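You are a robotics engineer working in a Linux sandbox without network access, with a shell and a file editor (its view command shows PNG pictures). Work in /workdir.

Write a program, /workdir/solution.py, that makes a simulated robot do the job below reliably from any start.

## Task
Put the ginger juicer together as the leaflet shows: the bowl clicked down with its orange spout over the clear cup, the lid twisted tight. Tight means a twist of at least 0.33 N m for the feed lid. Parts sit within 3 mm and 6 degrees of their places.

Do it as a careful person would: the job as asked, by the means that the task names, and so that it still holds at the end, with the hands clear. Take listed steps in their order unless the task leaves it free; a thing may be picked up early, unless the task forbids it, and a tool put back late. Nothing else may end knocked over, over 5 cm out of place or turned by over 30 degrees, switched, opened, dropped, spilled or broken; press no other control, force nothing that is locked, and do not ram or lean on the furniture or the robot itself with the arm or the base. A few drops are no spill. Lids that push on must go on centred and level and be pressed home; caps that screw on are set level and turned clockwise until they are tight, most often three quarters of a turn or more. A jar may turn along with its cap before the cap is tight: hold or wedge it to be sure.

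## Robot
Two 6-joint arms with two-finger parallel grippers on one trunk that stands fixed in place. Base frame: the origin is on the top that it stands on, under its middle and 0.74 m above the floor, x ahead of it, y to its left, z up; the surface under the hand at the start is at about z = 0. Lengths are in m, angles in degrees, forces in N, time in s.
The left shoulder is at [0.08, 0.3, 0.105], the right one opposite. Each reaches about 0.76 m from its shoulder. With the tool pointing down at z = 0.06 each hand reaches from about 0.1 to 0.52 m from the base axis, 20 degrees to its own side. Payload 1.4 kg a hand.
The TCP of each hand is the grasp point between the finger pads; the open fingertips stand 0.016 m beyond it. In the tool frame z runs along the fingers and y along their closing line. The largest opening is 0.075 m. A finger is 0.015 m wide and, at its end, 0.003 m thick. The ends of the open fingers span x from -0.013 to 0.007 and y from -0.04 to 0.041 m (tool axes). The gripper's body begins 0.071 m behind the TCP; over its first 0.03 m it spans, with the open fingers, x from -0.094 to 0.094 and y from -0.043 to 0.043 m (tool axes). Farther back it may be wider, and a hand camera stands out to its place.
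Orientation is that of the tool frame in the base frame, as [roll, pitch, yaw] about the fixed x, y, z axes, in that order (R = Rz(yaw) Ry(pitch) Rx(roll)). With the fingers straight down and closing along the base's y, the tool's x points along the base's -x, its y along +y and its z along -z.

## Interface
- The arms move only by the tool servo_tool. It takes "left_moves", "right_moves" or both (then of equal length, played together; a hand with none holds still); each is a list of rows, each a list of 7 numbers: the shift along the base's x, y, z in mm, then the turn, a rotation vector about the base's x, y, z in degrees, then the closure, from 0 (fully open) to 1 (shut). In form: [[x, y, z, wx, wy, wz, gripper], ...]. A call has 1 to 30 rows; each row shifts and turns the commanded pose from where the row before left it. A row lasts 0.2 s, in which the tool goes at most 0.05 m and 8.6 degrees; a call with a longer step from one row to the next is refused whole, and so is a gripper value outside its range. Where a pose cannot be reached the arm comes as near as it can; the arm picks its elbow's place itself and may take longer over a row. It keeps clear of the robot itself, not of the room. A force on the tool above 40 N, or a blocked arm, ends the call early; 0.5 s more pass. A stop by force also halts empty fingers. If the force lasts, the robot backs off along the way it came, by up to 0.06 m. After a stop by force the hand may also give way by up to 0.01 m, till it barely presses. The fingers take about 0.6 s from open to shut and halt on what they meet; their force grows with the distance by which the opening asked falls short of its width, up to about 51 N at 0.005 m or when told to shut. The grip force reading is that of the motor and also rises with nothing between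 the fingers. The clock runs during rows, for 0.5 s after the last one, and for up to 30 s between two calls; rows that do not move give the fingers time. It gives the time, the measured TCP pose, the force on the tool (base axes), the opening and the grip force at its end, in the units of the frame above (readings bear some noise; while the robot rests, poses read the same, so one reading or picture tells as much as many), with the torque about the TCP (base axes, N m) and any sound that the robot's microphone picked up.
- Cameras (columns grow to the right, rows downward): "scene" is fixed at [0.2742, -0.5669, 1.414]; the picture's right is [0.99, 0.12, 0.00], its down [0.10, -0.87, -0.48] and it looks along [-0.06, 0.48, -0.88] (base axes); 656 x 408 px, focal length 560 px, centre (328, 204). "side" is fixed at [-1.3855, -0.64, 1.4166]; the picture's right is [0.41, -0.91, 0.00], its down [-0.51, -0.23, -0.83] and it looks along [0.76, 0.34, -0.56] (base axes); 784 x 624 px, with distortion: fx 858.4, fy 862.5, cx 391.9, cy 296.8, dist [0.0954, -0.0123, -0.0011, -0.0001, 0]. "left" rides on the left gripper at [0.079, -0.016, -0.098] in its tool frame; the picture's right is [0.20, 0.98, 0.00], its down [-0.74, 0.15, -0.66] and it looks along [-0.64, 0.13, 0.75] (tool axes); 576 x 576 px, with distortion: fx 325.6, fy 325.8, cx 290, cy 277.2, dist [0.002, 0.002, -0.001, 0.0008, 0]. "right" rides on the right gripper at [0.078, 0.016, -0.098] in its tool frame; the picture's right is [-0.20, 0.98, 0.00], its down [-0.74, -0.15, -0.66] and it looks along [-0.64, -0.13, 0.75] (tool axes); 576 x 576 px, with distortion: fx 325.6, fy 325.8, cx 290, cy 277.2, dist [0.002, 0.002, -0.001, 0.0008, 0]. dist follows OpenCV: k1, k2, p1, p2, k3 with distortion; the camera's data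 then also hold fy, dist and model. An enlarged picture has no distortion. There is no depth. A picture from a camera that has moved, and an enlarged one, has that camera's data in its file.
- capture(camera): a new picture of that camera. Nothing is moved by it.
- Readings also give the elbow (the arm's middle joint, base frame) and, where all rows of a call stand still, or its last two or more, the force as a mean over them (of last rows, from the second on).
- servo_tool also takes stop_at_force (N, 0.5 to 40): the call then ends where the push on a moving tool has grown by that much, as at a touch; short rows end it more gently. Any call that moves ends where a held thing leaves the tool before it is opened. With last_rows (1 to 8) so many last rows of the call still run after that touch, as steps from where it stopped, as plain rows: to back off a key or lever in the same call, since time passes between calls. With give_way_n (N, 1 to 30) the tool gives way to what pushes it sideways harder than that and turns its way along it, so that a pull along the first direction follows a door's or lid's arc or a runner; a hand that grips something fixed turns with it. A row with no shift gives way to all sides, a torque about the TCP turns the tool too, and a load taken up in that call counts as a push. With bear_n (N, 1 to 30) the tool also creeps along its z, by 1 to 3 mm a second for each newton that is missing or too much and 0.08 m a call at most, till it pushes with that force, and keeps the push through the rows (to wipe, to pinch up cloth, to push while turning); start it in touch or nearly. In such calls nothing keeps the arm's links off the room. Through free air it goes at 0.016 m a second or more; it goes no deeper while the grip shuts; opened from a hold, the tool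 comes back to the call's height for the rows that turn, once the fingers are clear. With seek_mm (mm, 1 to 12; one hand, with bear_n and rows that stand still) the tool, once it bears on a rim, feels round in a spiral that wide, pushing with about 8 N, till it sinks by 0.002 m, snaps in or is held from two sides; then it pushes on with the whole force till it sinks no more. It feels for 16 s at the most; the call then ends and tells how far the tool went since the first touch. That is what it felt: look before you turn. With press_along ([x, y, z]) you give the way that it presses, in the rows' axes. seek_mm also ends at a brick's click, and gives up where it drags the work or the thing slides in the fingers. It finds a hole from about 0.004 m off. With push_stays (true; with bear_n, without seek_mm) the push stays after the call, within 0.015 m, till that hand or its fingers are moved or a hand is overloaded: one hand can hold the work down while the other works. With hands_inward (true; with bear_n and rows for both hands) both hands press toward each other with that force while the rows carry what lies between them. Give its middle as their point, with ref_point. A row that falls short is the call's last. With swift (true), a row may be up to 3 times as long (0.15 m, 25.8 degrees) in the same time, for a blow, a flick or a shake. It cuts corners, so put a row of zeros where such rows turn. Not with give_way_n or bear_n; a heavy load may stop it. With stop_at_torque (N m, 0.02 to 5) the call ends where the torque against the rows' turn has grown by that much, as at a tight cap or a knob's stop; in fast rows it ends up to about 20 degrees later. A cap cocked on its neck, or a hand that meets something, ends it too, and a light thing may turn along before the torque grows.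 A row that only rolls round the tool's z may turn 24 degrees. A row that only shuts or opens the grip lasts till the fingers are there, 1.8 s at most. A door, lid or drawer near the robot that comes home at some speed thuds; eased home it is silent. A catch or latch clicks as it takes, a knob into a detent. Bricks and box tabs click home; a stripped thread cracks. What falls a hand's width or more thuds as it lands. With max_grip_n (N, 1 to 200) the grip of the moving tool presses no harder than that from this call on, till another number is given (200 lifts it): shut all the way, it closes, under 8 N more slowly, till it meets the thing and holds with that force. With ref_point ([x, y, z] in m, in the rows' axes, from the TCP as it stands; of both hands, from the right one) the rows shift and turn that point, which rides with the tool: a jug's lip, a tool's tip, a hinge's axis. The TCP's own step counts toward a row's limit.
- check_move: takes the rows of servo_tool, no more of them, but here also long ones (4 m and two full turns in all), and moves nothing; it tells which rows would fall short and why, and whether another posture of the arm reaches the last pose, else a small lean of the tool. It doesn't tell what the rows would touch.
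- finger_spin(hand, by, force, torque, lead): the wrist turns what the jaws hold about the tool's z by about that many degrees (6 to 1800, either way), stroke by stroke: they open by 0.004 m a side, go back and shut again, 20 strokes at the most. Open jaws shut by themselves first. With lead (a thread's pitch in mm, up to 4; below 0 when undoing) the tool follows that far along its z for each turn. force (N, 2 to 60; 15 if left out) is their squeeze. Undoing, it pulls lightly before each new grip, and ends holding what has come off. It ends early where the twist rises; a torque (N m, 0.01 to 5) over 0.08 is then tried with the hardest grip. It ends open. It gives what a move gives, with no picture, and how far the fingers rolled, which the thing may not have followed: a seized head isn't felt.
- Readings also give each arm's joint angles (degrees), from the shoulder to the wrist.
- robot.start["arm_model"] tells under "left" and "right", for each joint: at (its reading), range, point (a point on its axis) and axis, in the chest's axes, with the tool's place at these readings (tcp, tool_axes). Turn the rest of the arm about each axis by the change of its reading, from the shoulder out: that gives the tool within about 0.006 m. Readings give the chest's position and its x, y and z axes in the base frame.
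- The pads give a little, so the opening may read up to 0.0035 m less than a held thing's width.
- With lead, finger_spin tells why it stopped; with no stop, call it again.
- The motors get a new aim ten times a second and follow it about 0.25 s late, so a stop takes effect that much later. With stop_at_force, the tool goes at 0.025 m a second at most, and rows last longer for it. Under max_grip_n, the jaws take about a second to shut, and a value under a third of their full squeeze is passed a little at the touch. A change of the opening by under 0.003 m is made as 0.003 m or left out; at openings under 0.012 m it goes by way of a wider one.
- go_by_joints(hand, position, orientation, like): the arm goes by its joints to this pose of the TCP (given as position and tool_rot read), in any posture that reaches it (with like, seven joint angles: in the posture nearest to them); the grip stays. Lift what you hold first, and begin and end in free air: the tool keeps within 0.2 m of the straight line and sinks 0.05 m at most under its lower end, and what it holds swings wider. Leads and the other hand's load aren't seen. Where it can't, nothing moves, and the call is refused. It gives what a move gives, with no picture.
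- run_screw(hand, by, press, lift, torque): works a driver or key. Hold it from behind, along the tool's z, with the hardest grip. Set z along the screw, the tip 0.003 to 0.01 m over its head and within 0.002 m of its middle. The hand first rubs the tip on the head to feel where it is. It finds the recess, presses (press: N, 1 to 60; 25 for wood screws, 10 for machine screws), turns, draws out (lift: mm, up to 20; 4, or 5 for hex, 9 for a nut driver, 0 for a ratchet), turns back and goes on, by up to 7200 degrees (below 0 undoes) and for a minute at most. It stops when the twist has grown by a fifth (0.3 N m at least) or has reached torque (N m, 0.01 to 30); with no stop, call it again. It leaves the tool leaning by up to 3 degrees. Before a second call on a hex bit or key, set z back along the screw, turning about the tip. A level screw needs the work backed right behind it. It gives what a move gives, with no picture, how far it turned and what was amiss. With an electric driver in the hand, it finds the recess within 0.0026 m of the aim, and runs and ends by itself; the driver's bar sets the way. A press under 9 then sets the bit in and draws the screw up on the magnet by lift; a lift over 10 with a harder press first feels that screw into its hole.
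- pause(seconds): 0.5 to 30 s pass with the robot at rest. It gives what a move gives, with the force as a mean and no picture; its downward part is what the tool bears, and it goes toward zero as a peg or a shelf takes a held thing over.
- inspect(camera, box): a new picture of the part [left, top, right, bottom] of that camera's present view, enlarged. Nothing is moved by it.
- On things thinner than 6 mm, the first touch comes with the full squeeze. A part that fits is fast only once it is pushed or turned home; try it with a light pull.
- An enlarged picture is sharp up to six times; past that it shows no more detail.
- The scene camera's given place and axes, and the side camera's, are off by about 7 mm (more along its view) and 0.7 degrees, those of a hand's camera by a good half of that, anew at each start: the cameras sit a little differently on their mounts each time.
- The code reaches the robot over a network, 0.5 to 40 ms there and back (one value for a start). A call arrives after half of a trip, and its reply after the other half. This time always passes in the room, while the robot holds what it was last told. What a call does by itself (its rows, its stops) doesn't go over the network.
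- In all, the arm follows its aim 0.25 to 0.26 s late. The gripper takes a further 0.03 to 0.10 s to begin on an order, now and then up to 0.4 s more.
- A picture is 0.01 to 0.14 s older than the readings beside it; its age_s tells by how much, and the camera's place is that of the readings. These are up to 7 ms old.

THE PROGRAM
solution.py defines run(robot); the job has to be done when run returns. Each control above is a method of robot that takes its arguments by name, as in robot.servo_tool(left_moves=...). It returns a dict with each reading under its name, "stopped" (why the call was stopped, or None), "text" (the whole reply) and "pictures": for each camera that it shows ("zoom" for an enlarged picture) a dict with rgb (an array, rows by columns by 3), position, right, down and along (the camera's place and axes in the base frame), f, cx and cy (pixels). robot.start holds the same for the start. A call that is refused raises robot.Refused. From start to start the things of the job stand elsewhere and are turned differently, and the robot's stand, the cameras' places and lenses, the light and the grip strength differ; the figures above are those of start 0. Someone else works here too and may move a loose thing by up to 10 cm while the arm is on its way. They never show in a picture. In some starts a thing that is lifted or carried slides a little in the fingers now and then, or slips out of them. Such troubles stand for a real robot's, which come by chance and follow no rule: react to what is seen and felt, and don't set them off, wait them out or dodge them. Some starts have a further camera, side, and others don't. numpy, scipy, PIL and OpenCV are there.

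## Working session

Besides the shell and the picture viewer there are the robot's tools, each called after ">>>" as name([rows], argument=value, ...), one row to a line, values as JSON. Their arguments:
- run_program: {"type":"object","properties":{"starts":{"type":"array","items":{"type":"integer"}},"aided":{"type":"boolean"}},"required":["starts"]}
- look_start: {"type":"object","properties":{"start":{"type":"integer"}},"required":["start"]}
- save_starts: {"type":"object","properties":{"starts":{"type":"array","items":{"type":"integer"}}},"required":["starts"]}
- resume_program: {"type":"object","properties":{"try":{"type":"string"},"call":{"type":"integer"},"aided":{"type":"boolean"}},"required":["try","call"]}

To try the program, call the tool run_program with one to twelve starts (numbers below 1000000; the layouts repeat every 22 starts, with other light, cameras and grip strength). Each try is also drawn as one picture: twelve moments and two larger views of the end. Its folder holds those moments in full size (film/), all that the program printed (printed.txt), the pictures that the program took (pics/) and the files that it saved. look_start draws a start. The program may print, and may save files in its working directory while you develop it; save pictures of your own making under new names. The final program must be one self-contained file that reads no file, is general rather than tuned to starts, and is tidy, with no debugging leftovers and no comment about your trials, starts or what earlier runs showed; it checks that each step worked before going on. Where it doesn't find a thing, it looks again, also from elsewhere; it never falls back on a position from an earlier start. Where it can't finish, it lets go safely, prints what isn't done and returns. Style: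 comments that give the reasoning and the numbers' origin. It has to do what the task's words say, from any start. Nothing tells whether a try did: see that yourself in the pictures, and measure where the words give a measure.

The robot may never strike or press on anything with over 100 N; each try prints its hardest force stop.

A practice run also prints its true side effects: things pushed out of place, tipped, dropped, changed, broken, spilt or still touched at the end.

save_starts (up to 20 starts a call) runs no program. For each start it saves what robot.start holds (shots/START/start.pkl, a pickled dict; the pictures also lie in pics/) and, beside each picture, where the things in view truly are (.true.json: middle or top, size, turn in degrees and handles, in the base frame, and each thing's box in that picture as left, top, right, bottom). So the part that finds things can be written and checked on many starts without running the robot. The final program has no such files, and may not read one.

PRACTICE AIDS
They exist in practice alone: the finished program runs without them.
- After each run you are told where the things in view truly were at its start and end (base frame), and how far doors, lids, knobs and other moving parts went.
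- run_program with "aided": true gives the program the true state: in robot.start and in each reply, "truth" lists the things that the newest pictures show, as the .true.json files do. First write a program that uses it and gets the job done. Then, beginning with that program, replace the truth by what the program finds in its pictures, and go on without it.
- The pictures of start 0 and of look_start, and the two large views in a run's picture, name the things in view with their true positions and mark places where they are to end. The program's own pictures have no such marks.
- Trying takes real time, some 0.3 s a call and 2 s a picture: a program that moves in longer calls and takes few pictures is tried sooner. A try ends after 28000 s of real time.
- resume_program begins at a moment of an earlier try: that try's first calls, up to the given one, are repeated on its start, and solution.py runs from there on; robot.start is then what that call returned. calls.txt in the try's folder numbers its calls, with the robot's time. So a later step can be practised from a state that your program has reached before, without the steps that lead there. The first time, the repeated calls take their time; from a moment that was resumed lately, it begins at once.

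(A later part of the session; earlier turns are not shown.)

```bash
cd /workdir/src; cat p3_vision.py
```

```text
# ---------------------------------------------------------------------------------------------
# Seeing: outlines laid over edges. Edges, unlike colours, stand glare and colour casts.
# ---------------------------------------------------------------------------------------------

MAT = grid(np.arange(0.1, 0.5, 0.02), np.arange(-0.4, 0.5, 0.02), [0])  # points all over the table's mat


def sample(image, pixels):
    """The image's values at any array of (column, row), interpolated."""
    flat = pixels.reshape(-1, 2).astype(np.float32)
    # OpenCV wants the points as a picture of limited size.
    padded = np.vstack([flat, np.zeros((1024 - len(flat) % 1024, 2), np.float32)]).reshape(-1, 1024, 2)
    values = cv2.remap(image, padded, None, cv2.INTER_LINEAR, borderMode=cv2.BORDER_REPLICATE)
    return values.reshape(padded.size // 2, -1)[:len(flat)].reshape(pixels.shape[:-1] + image.shape[2:])


def edge_normals(points, tangents):
    """The direction across an edge in the picture; both arguments in the camera's frame."""
    along = unit(tangents[..., :2] * points[..., 2:] - points[..., :2] * tangents[..., 2:])
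    return along[..., ::-1] * [1, -1]


class View:
    """A hand camera's picture with the arm and the posture that it was taken in."""

    def __init__(self, picture, arm):
        self.arm, self.q = arm, arm.q.copy()
        self.image = cv2.GaussianBlur(picture["rgb"].astype(np.float32), (0, 0), 0.8)
        self.focal = np.array([picture["f"], picture.get("fy", picture["f"])])
        self.centre = np.array([picture["cx"], picture["cy"]]) - 0.5  # pixels are counted from their middles
        self.distortion = picture.get("dist", np.zeros(5))
        self.free = np.ones(self.image.shape[:2], np.uint8)
        self.fields = {}

    @property
    def camera(self):
        return self.arm.camera(self.q)

    def project(self, points):
        """Pixels of points given in the camera's frame."""
        x, y = np.moveaxis(points[..., :2] / np.maximum(points[..., 2:], 1 * MM), -1, 0)
        k1, k2, p1, p2 = self.distortion[:4]
        x, y = np.clip(x, -2, 2), np.clip(y, -2, 2)  # the lens model holds only near the picture
        r2 = x * x + y * y
        gain = 1 + r2 * (k1 + k2 * r2) + 2 * (p1 * y + p2 * x)
        return np.stack([x * gain + p2 * r2, y * gain + p1 * r2], -1) * self.focal + self.centre

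    def blank_out(self, width, balls):
        """Marks what the camera's own gripper and the given balls cover."""
        to_camera = inverse(self.arm.mount)
        pieces = [finger[k:k + 2].reshape(-1, 3) for finger in finger_corners(width) for k in range(len(FINGER) - 1)]
        pieces.append(grid([-93, 8], [-65, 65], [-58, -110]) * MM)
        for piece in pieces:
            hull = cv2.convexHull(self.project(carry(to_camera, piece)).astype(np.int32))
            cv2.fillConvexPoly(self.free, hull, 0)
        centres = carry(inverse(self.camera), balls[:, :3])
        for centre, pixel, radius in zip(centres, self.project(centres), balls[:, 3] + 8 * MM):
            if centre[2] > 0.45 * length(centre):
                cv2.circle(self.free, pixel.astype(int).tolist(), int(self.focal[0] * radius / centre[2]), 0, -1)
        rim = 2 * int(self.focal[0] * 0.012) + 1  # 1.5 mm at the fingertips
        self.free = cv2.erode(self.free, np.ones((rim, rim), np.uint8))
        self.free[:4] = self.free[-4:] = self.free[:, :4] = self.free[:, -4:] = 0

    def leaving_out(self, poses):
        """The same picture with these things blanked out, so that their edges mislead no search."""
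        view = copy(self)
        view.free = self.free.copy()
        for name in poses.keys() & BULK.keys():
            for tube in BULK[name] + np.array([0, 0, 0, 6, -3, 5]) * MM:  # grown by the cameras' errors
                points = carry(inverse(self.camera) @ poses[name], points_on([tube]))
                if (points[:, 2] > 20 * MM).all():
                    cv2.fillConvexPoly(view.free, cv2.convexHull(self.project(points).astype(np.int32)), 0)
        return view

    def shows(self, pixels):
        column, row = np.moveaxis(np.clip(pixels, 0, np.array(self.free.shape[::-1]) - 1).astype(int), -1, 0)
        return self.free[row, column] > 0

    def colours(self, points):
        """The colours at those of the points that the picture shows, over its mean colour (against a cast)."""
        pixels = self.project(carry(inverse(self.camera), points))
        return sample(self.image, pixels[self.shows(pixels)]) / self.image.mean((0, 1))

    def off_colour(self, points):
        """From 0 to 1: how unlike the bare mat's hue the picture is at the points; and which of them it shows."""
        pixels = self.project(carry(inverse(self.camera), np.vstack([points, MAT])))
        colours, shown = sample(self.image, pixels) + 1, self.shows(pixels)
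        hues, count = colours / colours.sum(1, keepdims=True), len(points)
        if shown[count:].sum() < 30:
            return np.zeros((2, count))
        # Shade and grain change the hue by about 0.01, the clear cup by 0.025.
        change = length(hues[:count] - np.median(hues[count:][shown[count:]], axis=0))
        return np.array([np.minimum(change / 0.025, 1) ** 2, np.ones(count)]) * shown[:count]

    def agreement(self, points, tangents, blur):
        """From -1 to 1: how well edges within `blur` pixels run along the given ones."""
        level = max(0, round(2 * np.log2(blur)))
        if level not in self.fields:
            gx, gy = (cv2.Sobel(self.image, cv2.CV_32F, k, 1 - k, scale=1 / 8) for k in (1, 0))
            xx, xy, yy = (gx * gx).sum(2), (gx * gy).sum(2), (gy * gy).sum(2)
            # The doubled angle makes light-dark and dark-light alike. Slopes over 3 grey levels a
            # pixel, which is above the grain, all count the same, so that clear parts show too.
            field = np.dstack([xx - yy, 2 * xy]) / (xx + yy + 3.0 ** 2)[..., None]
            # Kept as bytes, since some twenty views with eight levels each are in use at a time.
            self.fields[level] = (127.5 + 127 * cv2.GaussianBlur(field, (0, 0), 2 ** (level / 2))).astype(np.uint8)
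        pixels = self.project(points)
        nx, ny = np.moveaxis(edge_normals(points, tangents), -1, 0)
        field = sample(self.fields[level], pixels) / 127 - 1
        return field[..., 0] * (nx * nx - ny * ny) + field[..., 1] * 2 * nx * ny, self.shows(pixels)

    def nearest_edges(self, pixels, normals, tints, scale):
        """For each pixel the way to the best edge along its outward normal, and a weight from 0 to 1."""
        steps = np.arange(-np.ceil(2.5 * scale) - 2, np.ceil(2.5 * scale) + 2.5)
        beside = np.array([-1.5, 0, 1.5])[:, None] * (normals[:, ::-1] * [-1, 1])[:, None, None]
        strip = sample(self.image, pixels[:, None, None] + steps[:, None, None] * normals[:, None, None] + beside)
        change = (strip[:, 2:].mean(2) - strip[:, :-2].mean(2)) / 2
        slope = length(change)
        before, here, after = slope[:, :-2], slope[:, 1:-1], slope[:, 2:]
        sideways = length(strip[:, 2:-2, 2] - strip[:, 2:-2, 0]) / 3
        peak = (here > before) & (here >= after) & (sideways < here / 2)
        offset = steps[2:-2] + peak * (before - after) / np.minimum(2 * (before - 2 * here + after), -1e-6)
        # A solid body's silhouette is a strong edge at which its tint drops; this tells apart the
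        # many close edges of rims. Other edges only have to stand above the grain.
        needed = np.where(tints.any(1), 7.0, 3.0)[:, None]
        weight = peak * here ** 2 / (here ** 2 + needed ** 2) * np.exp(-(offset / scale) ** 2 / 2)
        weight[(change[:, 1:-1] * tints[:, None]).sum(2) > 0] *= 0.1
        return (offset * weight ** 2).sum(1) / ((weight ** 2).sum(1) + 1e-9), weight.max(1)


def outline(name, poses, camera, step):
    """Those edges of a thing that nothing in poses hides, in its own frame.

    Gives points, tangents (turned so that edge_normals points out of the body), tints and worth.
    A crease within a solid body may show or not, as the light falls, and so is worth less.
    """
    eye = camera[:3, 3]
    local_eye = carry(inverse(poses[name]), eye[None])[0]
    edges = [body.edges(local_eye, step) for body in SHAPES[name]]
    points, tangents, normals, silhouette = map(np.concatenate, zip(*edges))
    tints = np.repeat([body.tint for body in SHAPES[name]], [len(edge[0]) for edge in edges], axis=0)
    worth = np.where(silhouette | ~tints.any(1), 1.0, 0.3)
    tangents[(np.cross(tangents, points - local_eye) * normals).sum(1) < 0] *= -1
    off_surface = carry(poses[name], points + 0.4 * MM * normals)
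    seen = (off_surface - eye) @ camera[:3, 2] > 30 * MM
    for other, pose in poses.items():
        # A cup's flank that shows within 4 mm of the motor's own, stronger edge would be mistaken for that.
        probes = carry(poses[name], points + 4 * MM * normals) if other == "base" and "cup" in name else off_surface
        local = carry(inverse(pose), np.vstack([probes, eye]))
        for body in SHAPES[other]:
            seen[seen] = ~body.hides(local[:-1][seen], local[-1])
    return points[seen], tangents[seen], (tints * silhouette[:, None])[seen], worth[seen]


def scan(views, name, poses, moves, blur):
    """Scores the thing's pose in poses after each of the moves (frames, in its own axes).

    blur (m) is how far an edge may be off and still count. The score is the mean agreement of
    the edges in view, pulled toward 0 where less than one whole outline is seen.
    """
    total, seen = np.zeros(len(moves)), np.zeros(len(moves))
    for view in views:
        camera = view.camera
        to_camera = inverse(camera) @ poses[name]
        middle = carry(to_camera, np.array([[0, 0, 40 * MM]]))[0]
        if middle[2] < 0.3 * length(middle):
            continue
        points, tangents, _, worth = outline(name, poses, camera, 10 * MM)
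        if len(points) == 0:
            continue
        T = to_camera @ moves
        value, shown = view.agreement(carry(T, points), tangents @ np.swapaxes(T[:, :3, :3], 1, 2),
                                      blur * view.focal[0] / middle[2])
        total += (value * shown) @ worth / worth.sum()
        seen += shown @ worth / worth.sum()
    return total / (seen + 0.3)


@dataclass
class Fit:
    poses: dict        # of all things, the fitted ones updated
    support: dict      # for each thing, the share of its edges in view that the pictures bear out
    seen: dict         # for each thing, how many whole outlines the pictures show
    information: dict  # for each fitted thing, the inverse covariance of its twist


def fit(views, poses, loose, anchors=(), reach=4 * MM, camera_spread=spread(1.0, 0.2)):
    """Moves the things in loose (name: standard deviations in its axes) onto the pictures' edges.

    The anchors stay put and only tell the cameras' own small errors; those of the arm model are
    about 1 mm and 0.2 degrees. Each round matches edges and takes a Gauss-Newton step, while the
    matching distance shrinks from reach to about a pixel.
    """
    stations = list({(view.arm.name, *view.q): view.camera for view in views}.items())
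    slot = {key: 6 * k for k, key in enumerate([*loose, *dict(stations)])}
    prior = np.concatenate([*loose.values()] + [camera_spread] * len(stations)) ** -2.0
    state, now = np.zeros(len(prior)), dict(poses)
    for distance in np.r_[np.geomspace(reach, 0.4 * MM, 8), 0.4 * MM]:
        H, g = np.diag(prior), -prior * state
        hits, counts, seen = ({name: 0.0 for name in [*loose, *anchors]} for _ in range(3))
        for view in views:
            k = slot[(view.arm.name, *view.q)]
            camera = view.camera @ twist(state[k:k + 6])
            for name in hits:
                T = inverse(camera) @ now[name]
                edges = outline(name, now, camera, max(2.5 * MM, 4 * length(T[:3, 3]) / view.focal[0]))
                shown = view.shows(view.project(carry(T, edges[0])))
                if shown.sum() < 8:
                    continue
                own, tangents, tints, worth = (column[shown] for column in edges)
                points = carry(T, own)
                pixels, normals = view.project(points), edge_normals(points, tangents @ T[:3, :3].T)
                per_metre = view.focal[0] / np.median(points[:, 2])
                offset, weight = view.nearest_edges(pixels, normals, tints, np.hypot(0.6, distance * per_metre))
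                weight *= worth
                hits[name], counts[name] = hits[name] + weight.sum(), counts[name] + worth.sum()
                seen[name] += shown.mean()
                # How the edge moves across itself when its point moves, in pixels a metre.
                pull = np.c_[normals, -(normals * points[:, :2]).sum(1) / points[:, 2]] * view.focal[0] / points[:, 2:]
                J = np.zeros((len(points), len(state)))
                J[:, k:k + 6] = -np.c_[pull, np.cross(points, pull)]
                if name in loose:
                    pull = pull @ T[:3, :3]
                    J[:, slot[name]:slot[name] + 6] = np.c_[pull, np.cross(own, pull)]
                # Neighbouring points err together: by about half a pixel and 0.3 mm, six at a time.
                weight = weight / (6 * (0.5 ** 2 + (0.3 * MM * per_metre) ** 2))
                H += J.T @ (J * weight[:, None])
                g += J.T @ (weight * offset)
        state += np.linalg.solve(H, g)
        now.update({name: poses[name] @ twist(state[slot[name]:slot[name] + 6]) for name in loose})
    covariance = np.linalg.inv(H)
    return Fit(now, {name: hits[name] / max(counts[name], 1) for name in hits}, seen,
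               {name: np.linalg.inv(covariance[slot[name]:, slot[name]:][:6, :6]) for name in loose})


# The fingers' edges as the hand camera sees them: x, distance out from the pad, z (tool frame).
FINGER_OUTLINE = np.array([(-36, 0.6, -21.5), (-6, -0.7, 13), (8, -0.7, 15.5), (7.7, 1.9, 13.5),
                           (8, 6.4, -12.5), (7.8, 21.5, -48), (4.7, 24.7, -54)]) * MM


def find_mount(views, width):
    """Where the camera truly sits on its gripper, told by the fingers in its own pictures."""
    sides = np.diff(FINGER_OUTLINE, axis=0)
    points = np.vstack([FINGER_OUTLINE[:-1] + u * sides for u in np.arange(0.05, 1, 0.1)]) + [0, width / 2, 0]
    tangents = np.tile(sides, (10, 1))
    points, tangents = np.vstack([points, points * [1, -1, 1]]), np.vstack([tangents, tangents * [1, -1, 1]])
    mount = camera_mount(views[0].arm.side)
    for step, across, along in ((1.5 * MM, 6, 13), (0.4 * MM, 3, 5)):
        mounts = mount @ frame(p=step * grid(*(np.arange(-n, n + 1) for n in (across, across, along))))
        score = sum(view.agreement(carry(inverse(mounts), points), tangents @ mount[:3, :3], 1.5)[0].mean(1)
                    for view in views)
        mount = mounts[score.argmax()]
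    return mount
```

```bash
cd /workdir/src; cat p4_arm.py
```

```text
# ---------------------------------------------------------------------------------------------
# An arm: where it truly is, and how to make its soft joints go somewhere
# ---------------------------------------------------------------------------------------------

# Each joint is a spring from its reading to its command. The rates (N m/rad) come from pressing
# on the table; SLACK is how far friction lets a joint trail its command.
STIFFNESS = np.array([80, 80, 80, 10, 10, 10])
SLACK = np.array([0.33, 0.70, 0.80, 0.85, 0.62, 0.52]) * DEG
# The arm model's unknowns and their usual sizes: six joint zeros, the gripper's seat, the foot's seat.
ERROR_SIZES = np.r_[np.array([1.5, 1.5, 1.5, 3, 3, 3]) * DEG, spread(4, 0.5), spread(8, 1.0)]
SLIDE_MARGIN = 12 * MM  # a carried part may slide this far in the fingers between two looks at it


class Arm:
    def __init__(self, robot, name):
        self.robot, self.name, self.side = robot, name, 1 if name == "left" else -1
        self.errors = np.zeros(len(ERROR_SIZES))
        self.mount = camera_mount(self.side)
        self.heard = ""
        self.read(robot.start)
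        self.window = View(robot.start["pictures"][name], self)  # tells what the fingers leave of the camera's view
        self.window.blank_out(FULL_WIDTH, np.zeros((0, 4)))
        self.command = self.q.copy()
        self.closure, self.grip_force = 0.0, 200
        self.held, self.grip = None, None  # the part in the hand, and its frame in the tool's
        self.lead = np.array([-SLACK, SLACK])  # command less reading while a joint runs down or up

    def read(self, reply):
        # The tool's pose is given with finer figures than the joints are.
        R = Rotation.from_euler("xyz", reply[self.name + "_tool_rot"], degrees=True).as_matrix()
        self.q = posture_for(self.side, frame(R, reply[self.name + "_position"]))
        self.width = reply[self.name + "_width"]
        self.force, self.moment = np.array(reply[self.name + "_wrist_force"]), np.array(reply[self.name + "_moment"])
        self.heard += "".join(line for line in reply["text"].splitlines() if line.startswith("heard"))

    def seats(self):
        at_foot = frame(p=foot(self.side))
        return at_foot @ twist(self.errors[12:]) @ inverse(at_foot), twist(self.errors[6:12])

    def links(self, q):
        under, beyond = self.seats()
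        *arm, tool = (under @ T for T in link_frames(self.side, q + self.errors[:6]))
        return *arm, tool @ beyond

    def tool(self, q=None):
        return self.links(self.q if q is None else q)[-1]

    def camera(self, q=None):
        return self.tool(q) @ self.mount

    def load(self):
        """The frame of the held part."""
        return self.tool() @ self.grip

    def posture(self, tool):
        """The readings at which the tool truly is at this frame."""
        under, beyond = self.seats()
        return posture_for(self.side, inverse(under) @ tool @ inverse(beyond)) - self.errors[:6]

    def balls(self, q, hand):
        """The centres and radii of the links' balls, then of the given ones of the hand."""
        groups = (*LINK_BALLS, hand)
        centres = np.concatenate([carry(T, balls[:, :3]) for T, balls in zip(self.links(q), groups)], -2)
        return centres, np.concatenate([balls[:, 3] for balls in groups])

    def hand(self):
        """The balls of the gripper and of what it holds."""
        load = carry(self.grip, points_on(BULK[self.held.name])) if self.held else np.zeros((0, 3))
        return np.vstack([hand_balls(self.side, self.width), np.c_[load, np.full(len(load), SLIDE_MARGIN)]])

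    def bend(self, q, force, point):
        """How far the commands must lie beyond q for the hand to push with force at point (tool frame)."""
        moved = carry(self.tool(q[..., None, :] + 1e-4 * np.eye(7, 6)), point[None])[..., 0, :]
        return (moved[..., :6, :] - moved[..., 6:, :]) @ force / 1e-4 / STIFFNESS

    def play(self, commands, rest=0, pace=1.0):
        """Runs through commanded postures, then stands for `rest` rows of 0.2 s."""
        path = [self.command]
        for goal in commands:
            probe = link_frames(self.side, np.linspace(path[-1], goal, 11))[-1]
            rate = 10 * untwist(inverse(probe[:-1]) @ probe[1:])
            # 30 mm and 6 degrees a row are two thirds of what is allowed.
            count = max(length(rate[:, :3]).max() / (30 * MM), length(rate[:, 3:]).max() / (6 * DEG)) / pace
            path += list(np.linspace(path[-1], goal, int(count) + 2)[1:])
        path = np.array(path + [path[-1]] * rest)
        T = link_frames(self.side, path)[-1]
        turns = Rotation.from_matrix(T[1:, :3, :3] @ np.swapaxes(T[:-1, :3, :3], 1, 2)).as_rotvec()
        rows = np.c_[np.diff(T[:, :3, 3], axis=0) / MM, turns / DEG, np.full(len(turns), self.closure)]
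        for first in range(0, len(rows), 30):
            reply = self.robot.servo_tool(**{self.name + "_moves": rows[first:first + 30].tolist()},
                                          max_grip_n=self.grip_force)
            self.read(reply)
            self.command = path[min(first + 30, len(rows))]
            if reply["stopped"] or "out of reach" in reply["text"]:
                self.take_stock(reply)
                raise Trouble(f"the {self.name} arm was stopped: {reply['stopped'] or 'out of reach'}")
        return reply

    def take_stock(self, reply):
        """Rows count from the commanded pose, which no reading tells; this sets it to the present one."""
        self.command = self.q.copy()
        try:
            self.read(self.robot.go_by_joints(hand=self.name, position=reply[self.name + "_position"],
                                              orientation=reply[self.name + "_tool_rot"],
                                              like=reply[self.name + "_joint angles"]))
        except self.robot.Refused:
            pass  # after a stop the command lies near the present pose anyway

    def glide(self, postures, push=0.0, learn=True, rest=4, pace=1.0):
        """Follows postures closely by commanding each joint ahead by its friction and its load.

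        push (N) is a further downward force at the held part's axis, or at the fingertips.
        """
        path = np.vstack([self.q, postures])
        steps = np.diff(path, axis=0)
        # A joint with next to nothing to do is left stuck in the middle of its slack.
        way = np.sign(steps) * (abs(path[-1] - path[0]) + abs(steps) > 0.12 * DEG)
        lead = np.where(way == 0, self.lead.mean(0), np.where(way > 0, self.lead[1], self.lead[0]))
        point = self.grip[:3, 3] if self.held else np.array([0, 0, FINGER[0, 0]])
        weight = self.held.weight if self.held else 0.0
        lead = lead + self.bend(path[1:], (weight - push) * UP, point)
        # At the start and at each corner, a row only takes up the slack, so that all joints set off together.
        corner = np.r_[True, (unit(steps[1:]) * unit(steps[:-1])).sum(1) < 0.9]
        commands = np.stack([path[:-1] + lead, path[1:] + lead], 1)[np.c_[corner, np.ones_like(corner)]]
        reply = self.play(commands, rest, pace)
        if learn:
            # A joint stops 0.2 degrees to either side by chance, so only part of a miss is learnt.
            miss = np.clip(path[-1] - self.q, -0.7 * DEG, 0.7 * DEG) * (abs(path[-1] - path[0]) > 0.4 * DEG)
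            self.lead += miss * np.where([way[-1] < 0, way[-1] > 0], 0.35, 0.15)
        return reply

    def line(self, goal, step=8 * MM):
        """Postures along the straight way to a tool frame."""
        start = self.tool()
        way = untwist(inverse(start) @ goal)
        count = int(max(length(way[:3]) / step, length(way[3:]) / (3 * DEG))) + 1
        postures = self.posture(start @ twist(np.outer(np.arange(1, count + 1) / count, way)))
        if (joint_room(postures) < -2 * DEG).any():
            raise NoWay(f"the {self.name} arm cannot go straight to {goal[:3, 3].round(3)}")
        return postures

    def over(self, tool, height):
        """The posture straight over a tool frame: at this height, or as near to it as the joints allow."""
        postures = self.posture(raised(tool, np.linspace(1, 0, 21) * height))
        return postures[np.minimum(joint_room(postures), 3 * DEG).argmax()]

    def carry_to(self, pose, **options):
        self.glide(self.line(pose @ inverse(self.grip)), **options)

    def holds(self):
        """Whether the opening is still that of the held part; the pads give by up to 3.5 mm."""
        expected = self.held.width * MM
        return max(expected - 3.5 * MM, 1.2 * MM) < self.width < expected + 4 * MM

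    def open_to(self, width):
        self.closure = float(np.clip(1 - width / FULL_WIDTH, 0, 1))
        self.play([], rest=6)

    def shut(self, force):
        self.closure, self.grip_force = 1.0, force
        self.play([], rest=9)


# ---------------------------------------------------------------------------------------------
# Keeping clear
# ---------------------------------------------------------------------------------------------

# What stands over 0.6 m from the base is not surveyed; a press of 0.16 m may be among it.
NEIGHBOURS = np.array([(0, 0, 600, 2000, 0, 170)]) * MM
# The loose things are at most 0.10 m tall. Travel stays above that, so that it does not matter
# if someone has moved one; only straight ways up and down go lower.
DECK = 0.10
TRAVEL_MARGIN = 15 * MM
PARKED = np.array([-50, 5, 75, 60, 90, 0]) * DEG  # high and swung outward, clear of the other arm's work


class Room:
    """What one arm has to keep clear of."""

    def __init__(self, arm, other, poses, floor=0.0):
        self.arm, self.floor, self.leaflet = arm, floor, poses.get("leaflet")
        self.tubes = self.bulk_of(poses)
        self.pits = np.zeros((0, 2))  # places around which the floor is lowered to the table
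        self.others = np.zeros((0, 3)), np.zeros(0)
        if other:
            self.add(other, other.q, other.hand())

    @staticmethod
    def bulk_of(poses):
        """All tubes, each as a point on its axis, that axis, and its radii and ends."""
        groups = [(BULK[name], T) for name, T in {**STAND, **poses}.items() if name in BULK]
        if "base" in poses:
            groups.append((NEIGHBOURS, poses["base"]))
        return np.vstack([np.c_[carry(T, tubes[:, :3] * [1, 1, 0]), np.tile(T[:3, 2], (len(tubes), 1)), tubes[:, 2:]]
                          for tubes, T in groups])

    def add(self, other, q, hand):
        """Adds the other arm in a posture; its small balls are thinned out and grown to match."""
        centres, radii = other.balls(q, hand)
        _, kept = np.unique(np.c_[np.round(centres / (25 * MM)), radii], axis=0, return_index=True)
        self.others = (np.vstack([self.others[0], centres[kept]]),
                       np.r_[self.others[1], np.maximum(radii[kept], 12 * MM)])

    @staticmethod
    def distance(points, tubes):
        origins, axes, (inner, outer, low, high) = tubes[:, :3], tubes[:, 3:6], tubes[:, 6:].T
        z = points @ axes.T - (origins * axes).sum(1)
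        radius = np.sqrt(np.maximum(squared_distances(points, origins) - z * z, 0))
        across = np.maximum(radius - outer, np.where(inner > 0, inner - radius, -1))
        along = np.maximum(z - high, low - z)
        outside = np.hypot(np.maximum(across, 0), np.maximum(along, 0))
        return (outside + np.minimum(np.maximum(across, along), 0)).min(-1)

    def distance_to_leaflet(self, points):
        """The leaflet is a tent. Until it is found, all that is far out and as low counts as one."""
        height = LEAFLET_SLOPE * MM * np.cos(LEAFLET_LEAN)
        if self.leaflet is None:
            return np.maximum(0.48 - points[..., 0], points[..., 2] - height)
        x, y, z = np.moveaxis(carry(inverse(self.leaflet), points), -1, 0)
        beside = np.minimum(abs(y) - LEAFLET_WIDTH * MM / 2, 0.47 - abs(y))  # the next one in the row may follow
        return np.maximum(np.maximum(z * np.sin(LEAFLET_LEAN) - x * np.cos(LEAFLET_LEAN), z - height), beside)

    @staticmethod
    def distance_to_balls(points, centres, radii):
        return (np.sqrt(squared_distances(points, centres)) - radii).min(-1, initial=1.0)

    def clearance(self, postures, hand):
        """The least gap in each of the postures; negative where it is out of the joints' range."""
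        gaps = np.full(len(postures), -1.0)
        valid = np.flatnonzero(joint_room(postures) > -2 * DEG)
        upper = len(LINK_BALLS[0])
        for chunk in np.array_split(valid, len(valid) // 100 + 1):
            centres, radii = self.arm.balls(postures[chunk], hand)
            # The robot's own guard stops an arm up to 35 mm short of the other one.
            gap = np.minimum(self.distance_to_balls(centres, *self.others) - 35 * MM, self.distance_to_leaflet(centres))
            # The upper arm stands on its foot and cannot come down onto anything.
            rest = centres[:, upper:]
            in_pit = (length(rest[..., None, :2] - self.pits) < 0.13).any(-1)
            height = rest[..., 2] - np.where(in_pit, 0, self.floor)
            gap[:, upper:] = np.minimum(gap[:, upper:], np.minimum(self.distance(rest, self.tubes), height))
            own = self.distance_to_balls(centres[:, -len(hand):], centres[:, :upper + 1], radii[:upper + 1])
            gap[:, -len(hand):] = np.minimum(gap[:, -len(hand):], own)
            gaps[chunk] = (gap - radii).min(-1)
        return gaps

    def route(self, goal, rng):
        """Waypoints from the arm's posture to goal: two random trees that grow toward each other."""
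        arm, hand = self.arm, self.arm.hand()
        ends = np.array([arm.q, goal])
        # An end under the floor lies at a spot that has just been looked at.
        low = carry(arm.tool(ends), hand[:, :3])[..., 2].min(1) < self.floor + TRAVEL_MARGIN
        self.pits = arm.tool(ends)[low, :2, 3]
        margin = min(TRAVEL_MARGIN, self.clearance(ends, hand).min() - 2 * MM)
        # What is upright stays so. It is empty, so it may lean the more, the longer no way is found.
        level = bool(arm.held) and lean(arm.tool(ends) @ arm.grip).max() < 20 * DEG

        def farthest(start, end):
            """The last posture before anything is in the way, and whether that is the end."""
            way = np.linspace(start, end, int(abs(end - start).max() / (1.5 * DEG)) + 2)
            good = self.clearance(way, hand) > margin
            if level:
                good &= lean(arm.tool(way) @ arm.grip) < (25 + count / 6) * DEG
            return (end, True) if good.all() else (way[max(good.argmin() - 3, 0)], False)

        trees = [[[ends[0]]], [[ends[1]]]]  # each node is kept as the whole way from its root
        target = goal
        for count in range(300):
            near = [min(tree, key=lambda way: length(way[-1] - target)) for tree in trees]
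            reached = [farthest(way[-1], target) for way in near]
            if all(done for _, done in reached):
                way = near[0] + [target] + near[1][::-1]
                waypoints, at = [], 0
                while at < len(way) - 1:
                    at = next(k for k in range(len(way) - 1, at, -1) if k == at + 1 or farthest(way[at], way[k])[1])
                    waypoints.append(way[at])
                return np.array(waypoints)
            for tree, way, (q, _) in zip(trees, near, reached):
                tree.append(way + [q])
            target = self.random_posture(ends, hand, level, min(0.3 + count / 60, 2.0), margin, rng)
        raise NoWay(f"no free way for the {arm.name} arm")

    def random_posture(self, ends, hand, level, boldness, margin, rng):
        arm = self.arm
        q = ends[0] + rng.random((30, 1)) * (ends[1] - ends[0]) + rng.normal(size=(30, 6)) * 20 * DEG * boldness
        if level:
            part = arm.tool(q) @ arm.grip
            leaning = twist(rng.normal(size=(30, 6)) * spread(0, (12, 12, 0)) * boldness)
            q = arm.posture(frame(spin(2, heading(part)), part[:, :3, 3]) @ leaning @ inverse(arm.grip))
        q = q[(joint_room(q) > 3 * DEG) & (self.clearance(q, hand) > margin)]
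        return q[0] if len(q) else ends[1]
```

```bash
cd /workdir/src; cat p5_scene.py p6_plan.py
```

```text
# ---------------------------------------------------------------------------------------------
# Finding the things
# ---------------------------------------------------------------------------------------------

TABLE = np.array([(0.0, -0.55), (0.58, 0.55)])  # the part of the top that the hands reach
LEAFLET_AREA = np.array([(0.44, -0.3), (0.64, 0.4)])
ON_TABLE = spread((10, 10, 0.3), (0, 0, 0))     # how a round thing on the table may differ from a guess
UPRIGHT = np.eye(4)[None]


def loose_spread(name, shift, tilt):
    """How far a part may be from a guess (mm, degrees). Only the bowl shows which way it is turned."""
    return spread(shift, (tilt, tilt, 3 * (name == "bowl")))


def on_axis(pose, poses):
    """Those things that are stacked with one at this pose."""
    return {name: T for name, T in poses.items() if name in BULK and length((T - pose)[:2, 3]) < 20 * MM}


def candidates(views, name, area, count, attitudes=UPRIGHT, heights=(0,), free=None):
    """The likeliest poses of a thing within an area of the table, 20 mm or more apart; free tells possible places."""
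    # Within a tile of 0.1 m the thing's outline hardly changes, so it is worked out once a tile.
    moves = frame(p=grid(*[np.arange(-0.05, 0.05, 4.8 * MM)] * 2, heights))
    tiles = np.ceil((area[1] - area[0]) / 0.1 - 1e-6).astype(int)
    found = []
    for steps in grid(*(np.arange(n) - (n - 1) / 2 for n in tiles)):
        tile = frame(p=[*(area.mean(0) + 0.1 * steps), 0])
        shifts = moves[free((tile @ moves)[:, :3, 3])] if free else moves
        for attitude in attitudes if len(shifts) else ():
            scores = scan(views, name, {name: tile @ attitude}, inverse(attitude) @ shifts @ attitude, 3 * MM)
            found += [(scores[k], tile @ shifts[k], attitude) for k in np.argsort(-scores)[:60] if scores[k] > 0]
    kept = []
    for _, place, attitude in sorted(found, key=lambda item: -item[0]):
        if len(kept) < count and all(length((place - other)[:2, 3]) >= 20 * MM for other, _ in kept):
            kept.append((place, attitude))
    return [place @ attitude for place, attitude in kept]


def on_its_side(name):
    """The attitudes of a part that has tipped over: it rests so that its middle is lowest."""
    radius, z = np.vstack([body.profile for body in SHAPES[name][:2]]).T
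    angles = np.arange(70, 96) * DEG
    heights = (np.outer(np.sin(angles), radius) - np.outer(np.cos(angles), z - height_of(name) / 2)).max(1)
    lying = frame(spin(1, angles[heights.argmin()]), heights.min() * UP) @ inverse(middle_of(name))
    return frame(spin(2, np.arange(0, 360, 15) * DEG)) @ lying


def end_for_end(name, pose):
    """The pose after half a turn about the plumb line through the part's middle."""
    plumb = frame(p=(pose @ middle_of(name))[:3, 3])
    return turned(plumb, np.pi) @ inverse(plumb) @ pose


def over_its_place(views, name, shape, known):
    """The likeliest poses of a part that has fallen into its place, or has stuck on the way there."""
    shifts, leans = np.arange(-16, 17, 8) * MM, np.arange(-20, 21, 10) * DEG
    moves = middle_of(name) @ twist(grid(shifts, shifts, [0], leans, leans, [0])) @ inverse(middle_of(name))
    poses = raised(place_of(name, known["base"]), np.arange(0, 71, 7) * MM)
    scores = np.array([scan(views, shape, {**known, shape: pose}, moves, 3 * MM) for pose in poses])
    return [poses[k] @ moves[scores[k].argmax()] for k in np.argsort(-scores.max(1))[:4]]


def around(point, reach):
    return np.array([point[:2] - reach, point[:2] + reach])


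def facing_orange(views, pose, spots):
    """The pose or its half turn, whichever puts the spots (own frame) on orange; None if that is unclear."""
    shares = []
    for T in (pose, turned(pose, np.pi)):
        red, _, blue = np.vstack([view.colours(carry(T, spots)) for view in views]).T
        shares.append(np.mean(red > 1.5 * blue + 0.1) if len(red) else 0.0)
    return turned(pose, np.pi * np.argmax(shares)) if abs(shares[0] - shares[1]) > 0.2 else None


def room_at(points, poses):
    """The distance from the points to the nearest thing; a hollow one counts as full."""
    tubes = Room.bulk_of(poses)
    tubes[:, 6] *= tubes[:, 6] > 0.1
    return Room.distance(points, tubes)


def room_for(name, places, poses):
    """The gap between a part set down at these places and what else stands on the table."""
    return room_at(places + 10 * MM * UP, poses) - BULK[name][:, 3].max()


def find(views, name, known, area, fallen=False):
    """Seeks a thing in the area, clear of the known ones; its pose or None.

    It stands upright on the table, unless it may have fallen.
    """
    def may_stand(places):
        return room_for(name, places, known) > -12 * MM

    def may_lie(places):
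        unlike, shown = np.sum([view.off_colour(places + 25 * MM * UP) for view in bare], axis=0)
        clear = (room_at(places + 35 * MM * UP, known) > 10 * MM) & (places[:, 0] < known["leaflet"][0, 3] - 20 * MM)
        return clear & (unlike > 0.3 * (shown + 0.5))

    def fits(views, guesses, loose, credit=1.0):
        for guess in guesses:
            result = fit(views, {**known, shape: guess}, {shape: loose}, camera_spread=spread(1.5, 0.3))
            support, seen = credit * result.support[shape], result.seen[shape]
            # In well seen things the support is 0.32 or more if they are true, 0.24 at most if they are false.
            if support > 0.29 and seen > 1.3:
                yield support * min(seen, 3) ** 0.5, result.poses[shape]

    shape = "round of the bowl" if name == "bowl" else name
    blanked = [view.leaving_out(on_axis(known["base"], known)) for view in views]
    if name == "leaflet":
        guesses = candidates(blanked, shape, area, 5, frame(spin(2, np.arange(-8, 9, 2) * DEG)))
        found = list(fits(views, guesses, spread((15, 15, 1), (0, 0, 3))))
    else:
        guesses = candidates(blanked, shape, area, 12 if name == "juice cup" else 5, free=may_stand)
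        found = [(merit, pose) for merit, pose in fits(views, guesses, ON_TABLE) if may_stand(pose[:3, 3])]
    if fallen:
        # With more ways to lie and to move, a false fit gains more support. So all known things
        # are blanked out, and only what differs from the mat in colour is looked into.
        bare = [view.leaving_out({**STAND, **known}) for view in views]
        guesses = candidates(bare, shape, area, 6, [*on_its_side(name), upside_down(name)], free=may_lie)
        guesses += [end_for_end(name, guess) for guess in guesses]
        found += fits(bare, guesses, spread(10, (8, 8, 0)), credit=0.9)
        found += fits(views, over_its_place(views, name, shape, known), spread(10, (8, 8, 0)), credit=0.9)
    if not found:
        return None
    pose = max(found, key=lambda item: item[0])[1]
    if name != "bowl":
        return pose
    pose = max(turned(pose, np.arange(0, 180, 3) * DEG),
               key=lambda T: scan(blanked, "spouts", {"spouts": T}, np.eye(4)[None], 2 * MM)[0])
    pose = fit(views, {**known, name: pose}, {name: loose_spread(name, 2, 0)}).poses[name]
    return facing_orange(views, pose, grid(np.arange(66, 96, 4), [0], [10]) * MM)


def sight_base(view, area):
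    """The base's frame in the camera's, with its information matrix, from one picture; or None.

    The camera may be off by 6 degrees, so the base may seem to float and to lean. First its round
    motor is sought, then its turn and lean about the collar.
    """
    collar = frame(p=(0, 0, 0.12))
    angles = np.arange(-6, 7, 3) * DEG
    leans = collar @ twist(grid([0], [0], [0], angles, angles, angles[1:-1])) @ inverse(collar)

    def refined(pose):
        return fit([view], {"base": pose}, {"base": spread(30, 6)}, reach=8 * MM, camera_spread=spread(0, 0))

    def merit(result):
        return result.support["base"] * min(result.seen["base"], 0.6)

    fits = []
    for motor in candidates([view], "motor", area, 3, heights=np.arange(-30, 31, 15) * MM):
        poses = turned(motor, np.arange(0, 180, 9) * DEG)
        scores = np.array([scan([view], "base", {"base": pose}, leans, 4 * MM) for pose in poses])
        k, m = np.unravel_index(scores.argmax(), scores.shape)
        fits.append(refined(poses[k] @ leans[m]))
    if not fits:
        return None
    # A fit can catch on the wrong one of two close rims; nudging it shakes it loose.
    for nudge in np.vstack([np.eye(6)[2:5], -np.eye(6)[2:5]]) * spread(12, 4):
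        fits.append(refined(max(fits, key=merit).poses["base"] @ collar @ twist(nudge) @ inverse(collar)))
    best = max(fits, key=merit)
    if best.support["base"] < 0.52 or best.seen["base"] < 0.5:  # true fits reach 0.57, false ones 0.5
        return None
    return inverse(view.camera) @ best.poses["base"], best.information["base"]


def calibrate(arms, sightings):
    """Fits the arms' errors and the base's place to all sightings; returns the base's frame.

    The base looks the same after half a turn, so each sighting is taken the nearer way round.
    """
    first = standing(sightings[0][0].camera @ sightings[0][1])
    terms = []
    for view, relative, information in sightings:
        half = frame(spin(2, np.pi * (abs(wrap(heading(view.camera @ relative) - heading(first))) > np.pi / 2)))
        covariance = np.linalg.inv(information) + np.diag(spread(1.0, 0.15) ** 2)
        terms.append((view, inverse(relative), half, np.linalg.inv(np.linalg.cholesky(covariance))))

    def misfits(x):
        for arm, errors in zip(arms, x[3:].reshape(2, -1)):
            arm.errors = errors * ERROR_SIZES
        base = first @ frame(spin(2, x[2] * DEG), (x[0] * MM, x[1] * MM, 0))
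        return base, np.array([whiten @ untwist(back @ inverse(view.camera) @ base @ half)
                               for view, back, half, whiten in terms])

    def residuals(x):
        misfit = misfits(x)[1]
        # A false sighting must not drag the rest along.
        return np.r_[(misfit / (1 + length(misfit)[:, None] ** 2 / 25) ** 0.25).ravel(), x[:3] / 1000, x[3:]]

    start = np.r_[0, 0, 0, np.concatenate([arm.errors / ERROR_SIZES for arm in arms])]
    return misfits(least_squares(residuals, start, max_nfev=25).x)[0]


# ---------------------------------------------------------------------------------------------
# Choosing an arm and a grip
# ---------------------------------------------------------------------------------------------

TURNS = np.arange(0, 360, 10) * DEG
FINGERTIP = np.array([FINGER[0, 2], 0, FINGER[0, 0]])  # the corner that is lowest in a tilted grip


def grips_for(part):
    """The part's frame in the tool's, for each tilt and side (rows) and each way round (columns).

    The wrist cannot point the fingers straight down above z = 0.15, so nearly all grips are
    tilted. From one column to the next the hand goes clockwise round the part.
    """
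    tilt, side = grid(np.arange(0, part.tilt + 1, 5), (-1, 1) if part.wall else (0,)).T
    R = tool_axes(0, tilt * DEG)
    # The pads have to span the part's widest place: in a steep grip, the fingertip's corner goes 8 mm beyond it.
    corner = np.c_[np.interp(tilt, (70, 90), (-2, 8)), side * part.wall, np.full(len(tilt), part.tips)] * MM
    grips = turned(inverse(frame(R, corner - R @ FINGERTIP))[:, None], TURNS)
    return grips @ upside_down(part.name) if part.by_foot else grips


def apart_from(name, poses):
    return {other: T for other, T in poses.items() if other != name}


def headroom(part, pose, poses):
    """How far the hand has to rise from this pose, with the part or without, to be clear of all under it."""
    under = [T[2, 3] + height_of(name) for name, T in on_axis(pose, apart_from(part.name, poses)).items()]
    loaded = max([DECK, *under]) - lowest(part.name, pose) + SLIDE_MARGIN
    return max(loaded, height_of(part.name) - part.tips * MM) + TRAVEL_MARGIN + 3 * MM


def short_of(part, pose):
    """The pose, shifted so that fingers placed for it are 12 mm short of the part.

    They come along its axis, or from above where they are to span a part that lies on its side.
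    """
    if tipped(pose) and not part.wall:
        return raised(pose, BULK[part.name][:, 3].max() + 20 * MM)
    return pose @ frame(p=(height_of(part.name) - (part.tips - 12) * MM) * UP)


def rate_grips(arm, other, part, pose, grips, poses):
    """From 0 to 1: how freely the arm can come to the part at this pose and lift it. Below 0 it cannot."""
    poses = {**poses, part.name: pose}
    stages = np.vstack([[short_of(part, pose)], raised(pose, np.array([0, 0.4, 1]) * headroom(part, pose, poses))])
    postures = arm.posture(stages @ inverse(grips).reshape(-1, 1, 4, 4))
    merit = np.interp(joint_room(postures) / DEG, (-2, 0, 4, 22), (-1, 0, 0.1, 1))
    # On the table the first part of the way up will do at a pinch; from there a free way is sought.
    least = np.array([-1, -1, -1, 0.2 if lowest(part.name, pose) < 5 * MM else -1])
    hand = hand_balls(arm.side, part.opening * MM)
    # By their design the fingertips fit between the part and what it sits in.
    apart = {thing: T for thing, T in poses.items() if thing not in on_axis(pose, poses)}
    for things, balls in ((apart, hand), (poses, hand[hand[:, 2] < -20 * MM])):
        good = np.flatnonzero(np.maximum(merit, least).min(1) > 0)
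        gaps = Room(arm, other, things).clearance(postures[good].reshape(-1, 6), balls).reshape(-1, len(stages))
        merit[good] = np.minimum(merit[good], (gaps - 5 * MM) / (15 * MM))
    return np.maximum(merit, least).min(1).reshape(grips.shape[:-2])


def rate_both(arms, part, pose, poses):
    """The merits of all grips at a pose: by arm, row and column."""
    return np.array([rate_grips(arm, other, part, pose, grips_for(part), poses) for arm, other in (arms, arms[::-1])])


def within(merit, columns):
    """The least merit over that many columns to either side."""
    return np.min([np.roll(merit, k, -1) for k in range(-columns, columns + 1)], axis=0)


def carrying(part, taking, setting):
    """The merits of the grips for a carry, from those at its two ends."""
    if part.name != "bowl":  # all the others may end any way round
        setting = setting.max(-1, keepdims=True)
    # Of equally free grips the one is best that is least tilted and has the most to spare at both ends.
    merit = np.minimum(taking, setting)
    return merit + (merit > 0) * merit * (0.2 * (taking + setting) + 0.3 * np.cos(np.pi - lean(grips_for(part))))


def best_grip(arms, part, merit):
    k, row, column = np.unravel_index(merit.argmax(), merit.shape)
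    return arms[k], grips_for(part)[row, column]


def free_places(name, poses, attitudes=UPRIGHT):
    """Poses on the table near the juicer where a part could rest with room for the fingers, the roomiest first."""
    places = grid(np.arange(0.12, 0.46, 0.02), poses["base"][1, 3] + np.arange(-0.34, 0.35, 0.02), [0])
    gaps = room_for(name, places, apart_from(name, poses))
    kept = []
    while not kept or gaps.max() > (50 if name == "bowl" else 20) * MM:  # the bowl's spouts stand out by 42 mm
        kept.append(places[gaps.argmax()])
        gaps[length(places - kept[-1]) < 0.06] = 0
    return (frame(p=kept)[:, None] @ attitudes).reshape(-1, 4, 4)


def plan(arms, part, poses):
    """How to get a part to its place: the way to hold it, the arm, the grip and the stopover (or None).

    Where no grip serves both ends, the part is set down on the way and taken anew. One that has
    tipped over may first have to be laid on its side so that it points a better way.
    """
    name, attitudes = part.name, UPRIGHT
    if tipped(poses[name]):
        part = TIPPED[name]
        if name != "bowl":  # its spouts keep it from lying in a known way
            attitudes = np.vstack([UPRIGHT, on_its_side(name)[::2]])
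    hold, taking = part, rate_both(arms, part, poses[name], poses)
    setting = within(rate_both(arms, part, place_of(name, poses["base"]), poses), part.swing)
    best, stopover = carrying(part, taking, setting), None
    if taking.max() <= 0 and tipped(poses[name]) and name in BY_THE_FOOT:
        hold = BY_THE_FOOT[name]
        taking = rate_both(arms, hold, poses[name], poses)
    needed = np.interp(best.max(), (0, 0.1, 0.3), (0, 0.3, 0.5))  # a stopover has to be worth its while
    for place in free_places(name, poses, attitudes) if taking.max() > 0 and best.max() < 0.3 else ():
        leaving = rate_both(arms, hold, place, poses)
        retaking = leaving if hold is part else rate_both(arms, part, place, poses)
        for k in range(len(TURNS) if name == "bowl" else 1):
            first = carrying(hold, taking, np.roll(leaving, k, -1))
            merit = min(first.max(), carrying(part, np.roll(retaking, k, -1), setting).max())
            if merit > needed:
                best, stopover, needed = first, turned(place, TURNS[k]), merit
        if needed > (0.8 if attitudes is UPRIGHT else 0.3):
            break
    if best.max() <= 0:
        raise NoWay(f"no grip is free for the {name}")
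    return hold, *best_grip(arms, hold, best), stopover
```

```bash
cd /workdir/src; cat p7_cell.py
```

```text
# ---------------------------------------------------------------------------------------------
# The two arms at work
# ---------------------------------------------------------------------------------------------

def sharpness(camera, points):
    """From 0 to 1: how well things at these points show. The clear cup's thin rims fade beyond 0.35 m."""
    return np.interp(length(camera[..., None, :3, 3] - points), (0.35, 0.7), (1, 0))


class Cell:
    def __init__(self, robot):
        self.robot = robot
        self.arms = [Arm(robot, "left"), Arm(robot, "right")]
        self.poses = {}      # of all that is known and not in a hand
        self.views = []      # of the table, taken since anything on it last moved
        self.sightings = []  # of the base
        self.rng = np.random.default_rng(0)

    def other(self, arm):
        return self.arms[arm is self.arms[0]]

    def room(self, arm):
        """Until the base is found, the arms stay above its height."""
        return Room(arm, self.other(arm), self.poses, DECK if "base" in self.poses else height_of("base") + 10 * MM)

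    def travel(self, arm, goal):
        """Goes to a posture by a free way, and creeps the last degrees so as to get there exactly."""
        waypoints = np.vstack([arm.q, self.room(arm).route(goal, self.rng)])
        last = waypoints[-1] - waypoints[-2]
        waypoints[-1] -= last * min(1.0, 2 * DEG / max(abs(last).max(), 1e-6))
        arm.glide(waypoints[1:], learn=False, rest=0, pace=0.7 if arm.held else 1.0)
        arm.glide([goal], learn=False)
        miss = untwist(inverse(arm.tool(goal)) @ arm.tool())
        if length(miss[:3]) > 20 * MM or length(miss[3:]) > 7 * DEG:
            raise Trouble(f"the {arm.name} arm did not get where it was sent")

    def park(self, arm):
        if abs(arm.q - PARKED).max() > 5 * DEG:
            self.travel(arm, PARKED)

    def park_both(self):
        """One arm may be boxed in by the other; then it goes last."""
        first, second = sorted(self.arms, key=lambda arm: length(arm.q - PARKED))
        with suppress(NoWay):
            self.park(first)
        self.park(second)
        self.park(first)

    def picture(self, arm, point=None, radius=None):
        """The hand camera's whole view, or an enlargement of a ball of this radius about a point."""
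        if point is None:
            picture = self.robot.capture(camera=arm.name)["pictures"][arm.name]
        else:
            local = carry(inverse(arm.camera()), point[None])[0]
            size = arm.window.free.shape[0]
            half = np.clip(arm.window.focal[0] * radius * length(local) / local[2] ** 2, size / 8, size / 2)
            middle = np.clip(arm.window.project(local), half, size - half)
            box = np.r_[middle - half, middle + half].astype(int).tolist()
            picture = self.robot.inspect(camera=arm.name, box=box)["pictures"]["zoom"]
        view, other = View(picture, arm), self.other(arm)
        upper_arm = np.column_stack(arm.balls(arm.q, np.zeros((0, 4))))[:len(LINK_BALLS[0])]
        other_arm = np.column_stack(other.balls(other.q, hand_balls(other.side, other.width)))
        view.blank_out(arm.width, np.vstack([upper_arm, other_arm]))
        return view

    def viewpoints(self, arm, targets, distances, elevations, leeway):
        """Random postures from which a target is seen at a distance and an elevation within these ranges.

        The fingers leave the upper half of the picture free. The target is within leeway of its
        middle, which is 24 degrees above the camera's axis. All angles are in degrees.
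        """
        count = 60000  # some hundredths of them can be reached
        ranges = np.array([(0, 360), elevations, (0, 360), (24 - leeway / 2, 24 + leeway / 2), (-leeway, leeway)])
        azimuth, elevation, roll, above, beside = self.rng.uniform(*ranges.T * DEG, (count, 5)).T
        R = spin(2, azimuth) @ spin(1, np.pi / 2 + elevation) @ spin(2, roll)
        places = self.rng.choice(targets, count) - self.rng.uniform(*distances, (count, 1)) * R[:, :, 2]
        postures = arm.posture(frame(R @ spin(0, -above) @ spin(1, beside), places) @ inverse(arm.mount))
        return postures[joint_room(postures) > 6 * DEG]

    def in_sight(self, arm, postures, points):
        """For each posture, which of the points are in the picture and not behind the fingers."""
        local = carry(inverse(arm.camera(postures)), points)
        return arm.window.shows(arm.window.project(local)) & (local[..., 2] > 0.05)

    def best_free(self, arm, postures, merit, room):
        """The numbers of the best 300 or so postures that are free, a long way there counting against them."""
        order = np.argsort(length(postures - arm.q) / (360 * DEG) - merit)
        free = []
        for batch in np.array_split(order, len(order) // 500 + 1):
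            if len(free) < 300:
                free += list(batch[room.clearance(postures[batch], arm.hand()) > TRAVEL_MARGIN + 8 * MM])
        return np.array(free, int)

    def go_to_first(self, arm, postures):
        """Goes to the first of the postures to which a way is found."""
        for _ in range(5):
            if len(postures):
                try:
                    return self.travel(arm, postures[0])
                except NoWay:
                    postures = postures[length(postures - postures[0]) > 40 * DEG]
        raise NoWay(f"no place for the {arm.name} camera to look from")

    def look_over(self, arm, target=None, area=TABLE):
        """One more picture of the table, unlike the earlier ones and of what they missed."""
        cells, covered = self.coverage(area)
        if target is None:
            targets = self.rng.choice(cells, 30, p=0.3 ** covered / (0.3 ** covered).sum())
        else:
            targets = [target + 0.06 * UP]
        postures = self.viewpoints(arm, targets, (0.28, 0.46), (28, 80), 8)
        gain = (self.in_sight(arm, postures, cells) * sharpness(arm.camera(postures), cells)) @ 0.4 ** covered
        novelty = np.min([np.full(len(postures), 70 * DEG)]
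                         + [length(postures - view.q) for view in self.views if view.arm is arm], axis=0)
        merit = gain / max(gain.max(initial=0), 1e-6) + novelty / (50 * DEG)
        self.go_to_first(arm, postures[self.best_free(arm, postures, merit, self.room(arm))])
        self.views.append(self.picture(arm))
        return self.views[-1]

    def coverage(self, area):
        """Points over the table, and in how many of the views each shows well."""
        cells = grid(*(np.arange(low + 0.03, high, 0.05) for low, high in area.T), [0.04])
        cells = cells[Room.distance(cells, Room.bulk_of({})) > 30 * MM]
        if "base" in self.poses:
            cells = cells[length(cells - self.poses["base"][:3, 3]) > 0.1]
        covered = np.zeros(len(cells))
        for view in self.views:
            shown = view.shows(view.project(carry(inverse(view.camera), cells)))
            if "base" in self.poses:
                near = carry(inverse(self.poses["base"]), np.vstack([cells, view.camera[:3, 3]]))
                shown &= ~MOTOR.hides(near[:-1], near[-1])
            covered += shown * sharpness(view.camera, cells)
        return cells, covered

    def learn(self, arm):
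        """Learns an arm's errors from seven sightings of the base, in postures as unlike as may be."""
        for y in np.tile([0.05, 0.2, -0.15, 0.0, 0.35, -0.3], 2) * arm.side:
            count = sum(view.arm is arm for view, _, _ in self.sightings)
            if count == 7:
                return
            known = "base" in self.poses
            target = self.poses["base"][:3, 3] if known else np.array([0.3, y, 0])
            view = self.look_over(arm, target)
            if count == 0:
                arm.mount = find_mount([arm.window, view], FULL_WIDTH)
            sighting = sight_base(view, around(target, 0.05 if count else 0.1) if known else TABLE)
            if sighting:
                self.sightings.append((view, *sighting))
                self.poses["base"] = calibrate(self.arms, self.sightings)
        if count < 5:
            raise Trouble(f"the base is not to be made out with the {arm.name} camera")

    def survey(self):
        """Lifts the hands, learns the arms' errors and looks over the whole table."""
        for arm in self.arms:
            if not self.views:
                # The hands start low. They can only rise if the fingers swing outward as they go.
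                start = arm.tool()[:3, 3]
                arm.take_stock(self.robot.pause(seconds=0.5))
                arm.play(arm.line(frame(tool_axes(0, 25 * DEG), (start[0] - 0.04, start[1], 0.25))))
        for arm in self.arms:
            self.park(self.other(arm))
            self.learn(arm)
            for _ in range(3):
                self.look_over(arm)
        # The base's own frame has the orange ring on its +x side.
        ring = np.array([RING_OFFSET, 0, 16 * MM]) + 30 * MM * spin(2, TURNS)[:, :, 0]
        base = facing_orange(self.views, self.poses["base"], ring)
        if base is not None:
            self.poses["base"] = base
        return base is not None

    def seek(self, name, area, fallen=False):
        """Finds a thing in the views; takes more of them, with either arm and ever wider, until it shows."""
        near, far = sorted(self.arms, key=lambda arm: length(foot(arm.side)[:2] - area.mean(0)))
        for attempt, arm in enumerate((near, far, near, far, near, far, None)):
            pose = find(self.views, name, self.poses, area, fallen) if len(self.views) > 2 else None
            if pose is not None:
                self.poses[name] = pose
                return
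            if arm is None:
                self.views = []  # it may have been moved between them, so the next search starts afresh
                raise Trouble(f"the {name} is not to be seen")
            if attempt == 2 and name in PARTS:
                area = TABLE
            self.park(self.other(arm))
            with suppress(NoWay):  # close to its own foot, an arm has few places to look from
                for _ in range(3):
                    self.look_over(arm, area=area)
                if fallen and attempt:
                    self.look_over(arm, place_of(name, self.poses["base"])[:3, 3])
```

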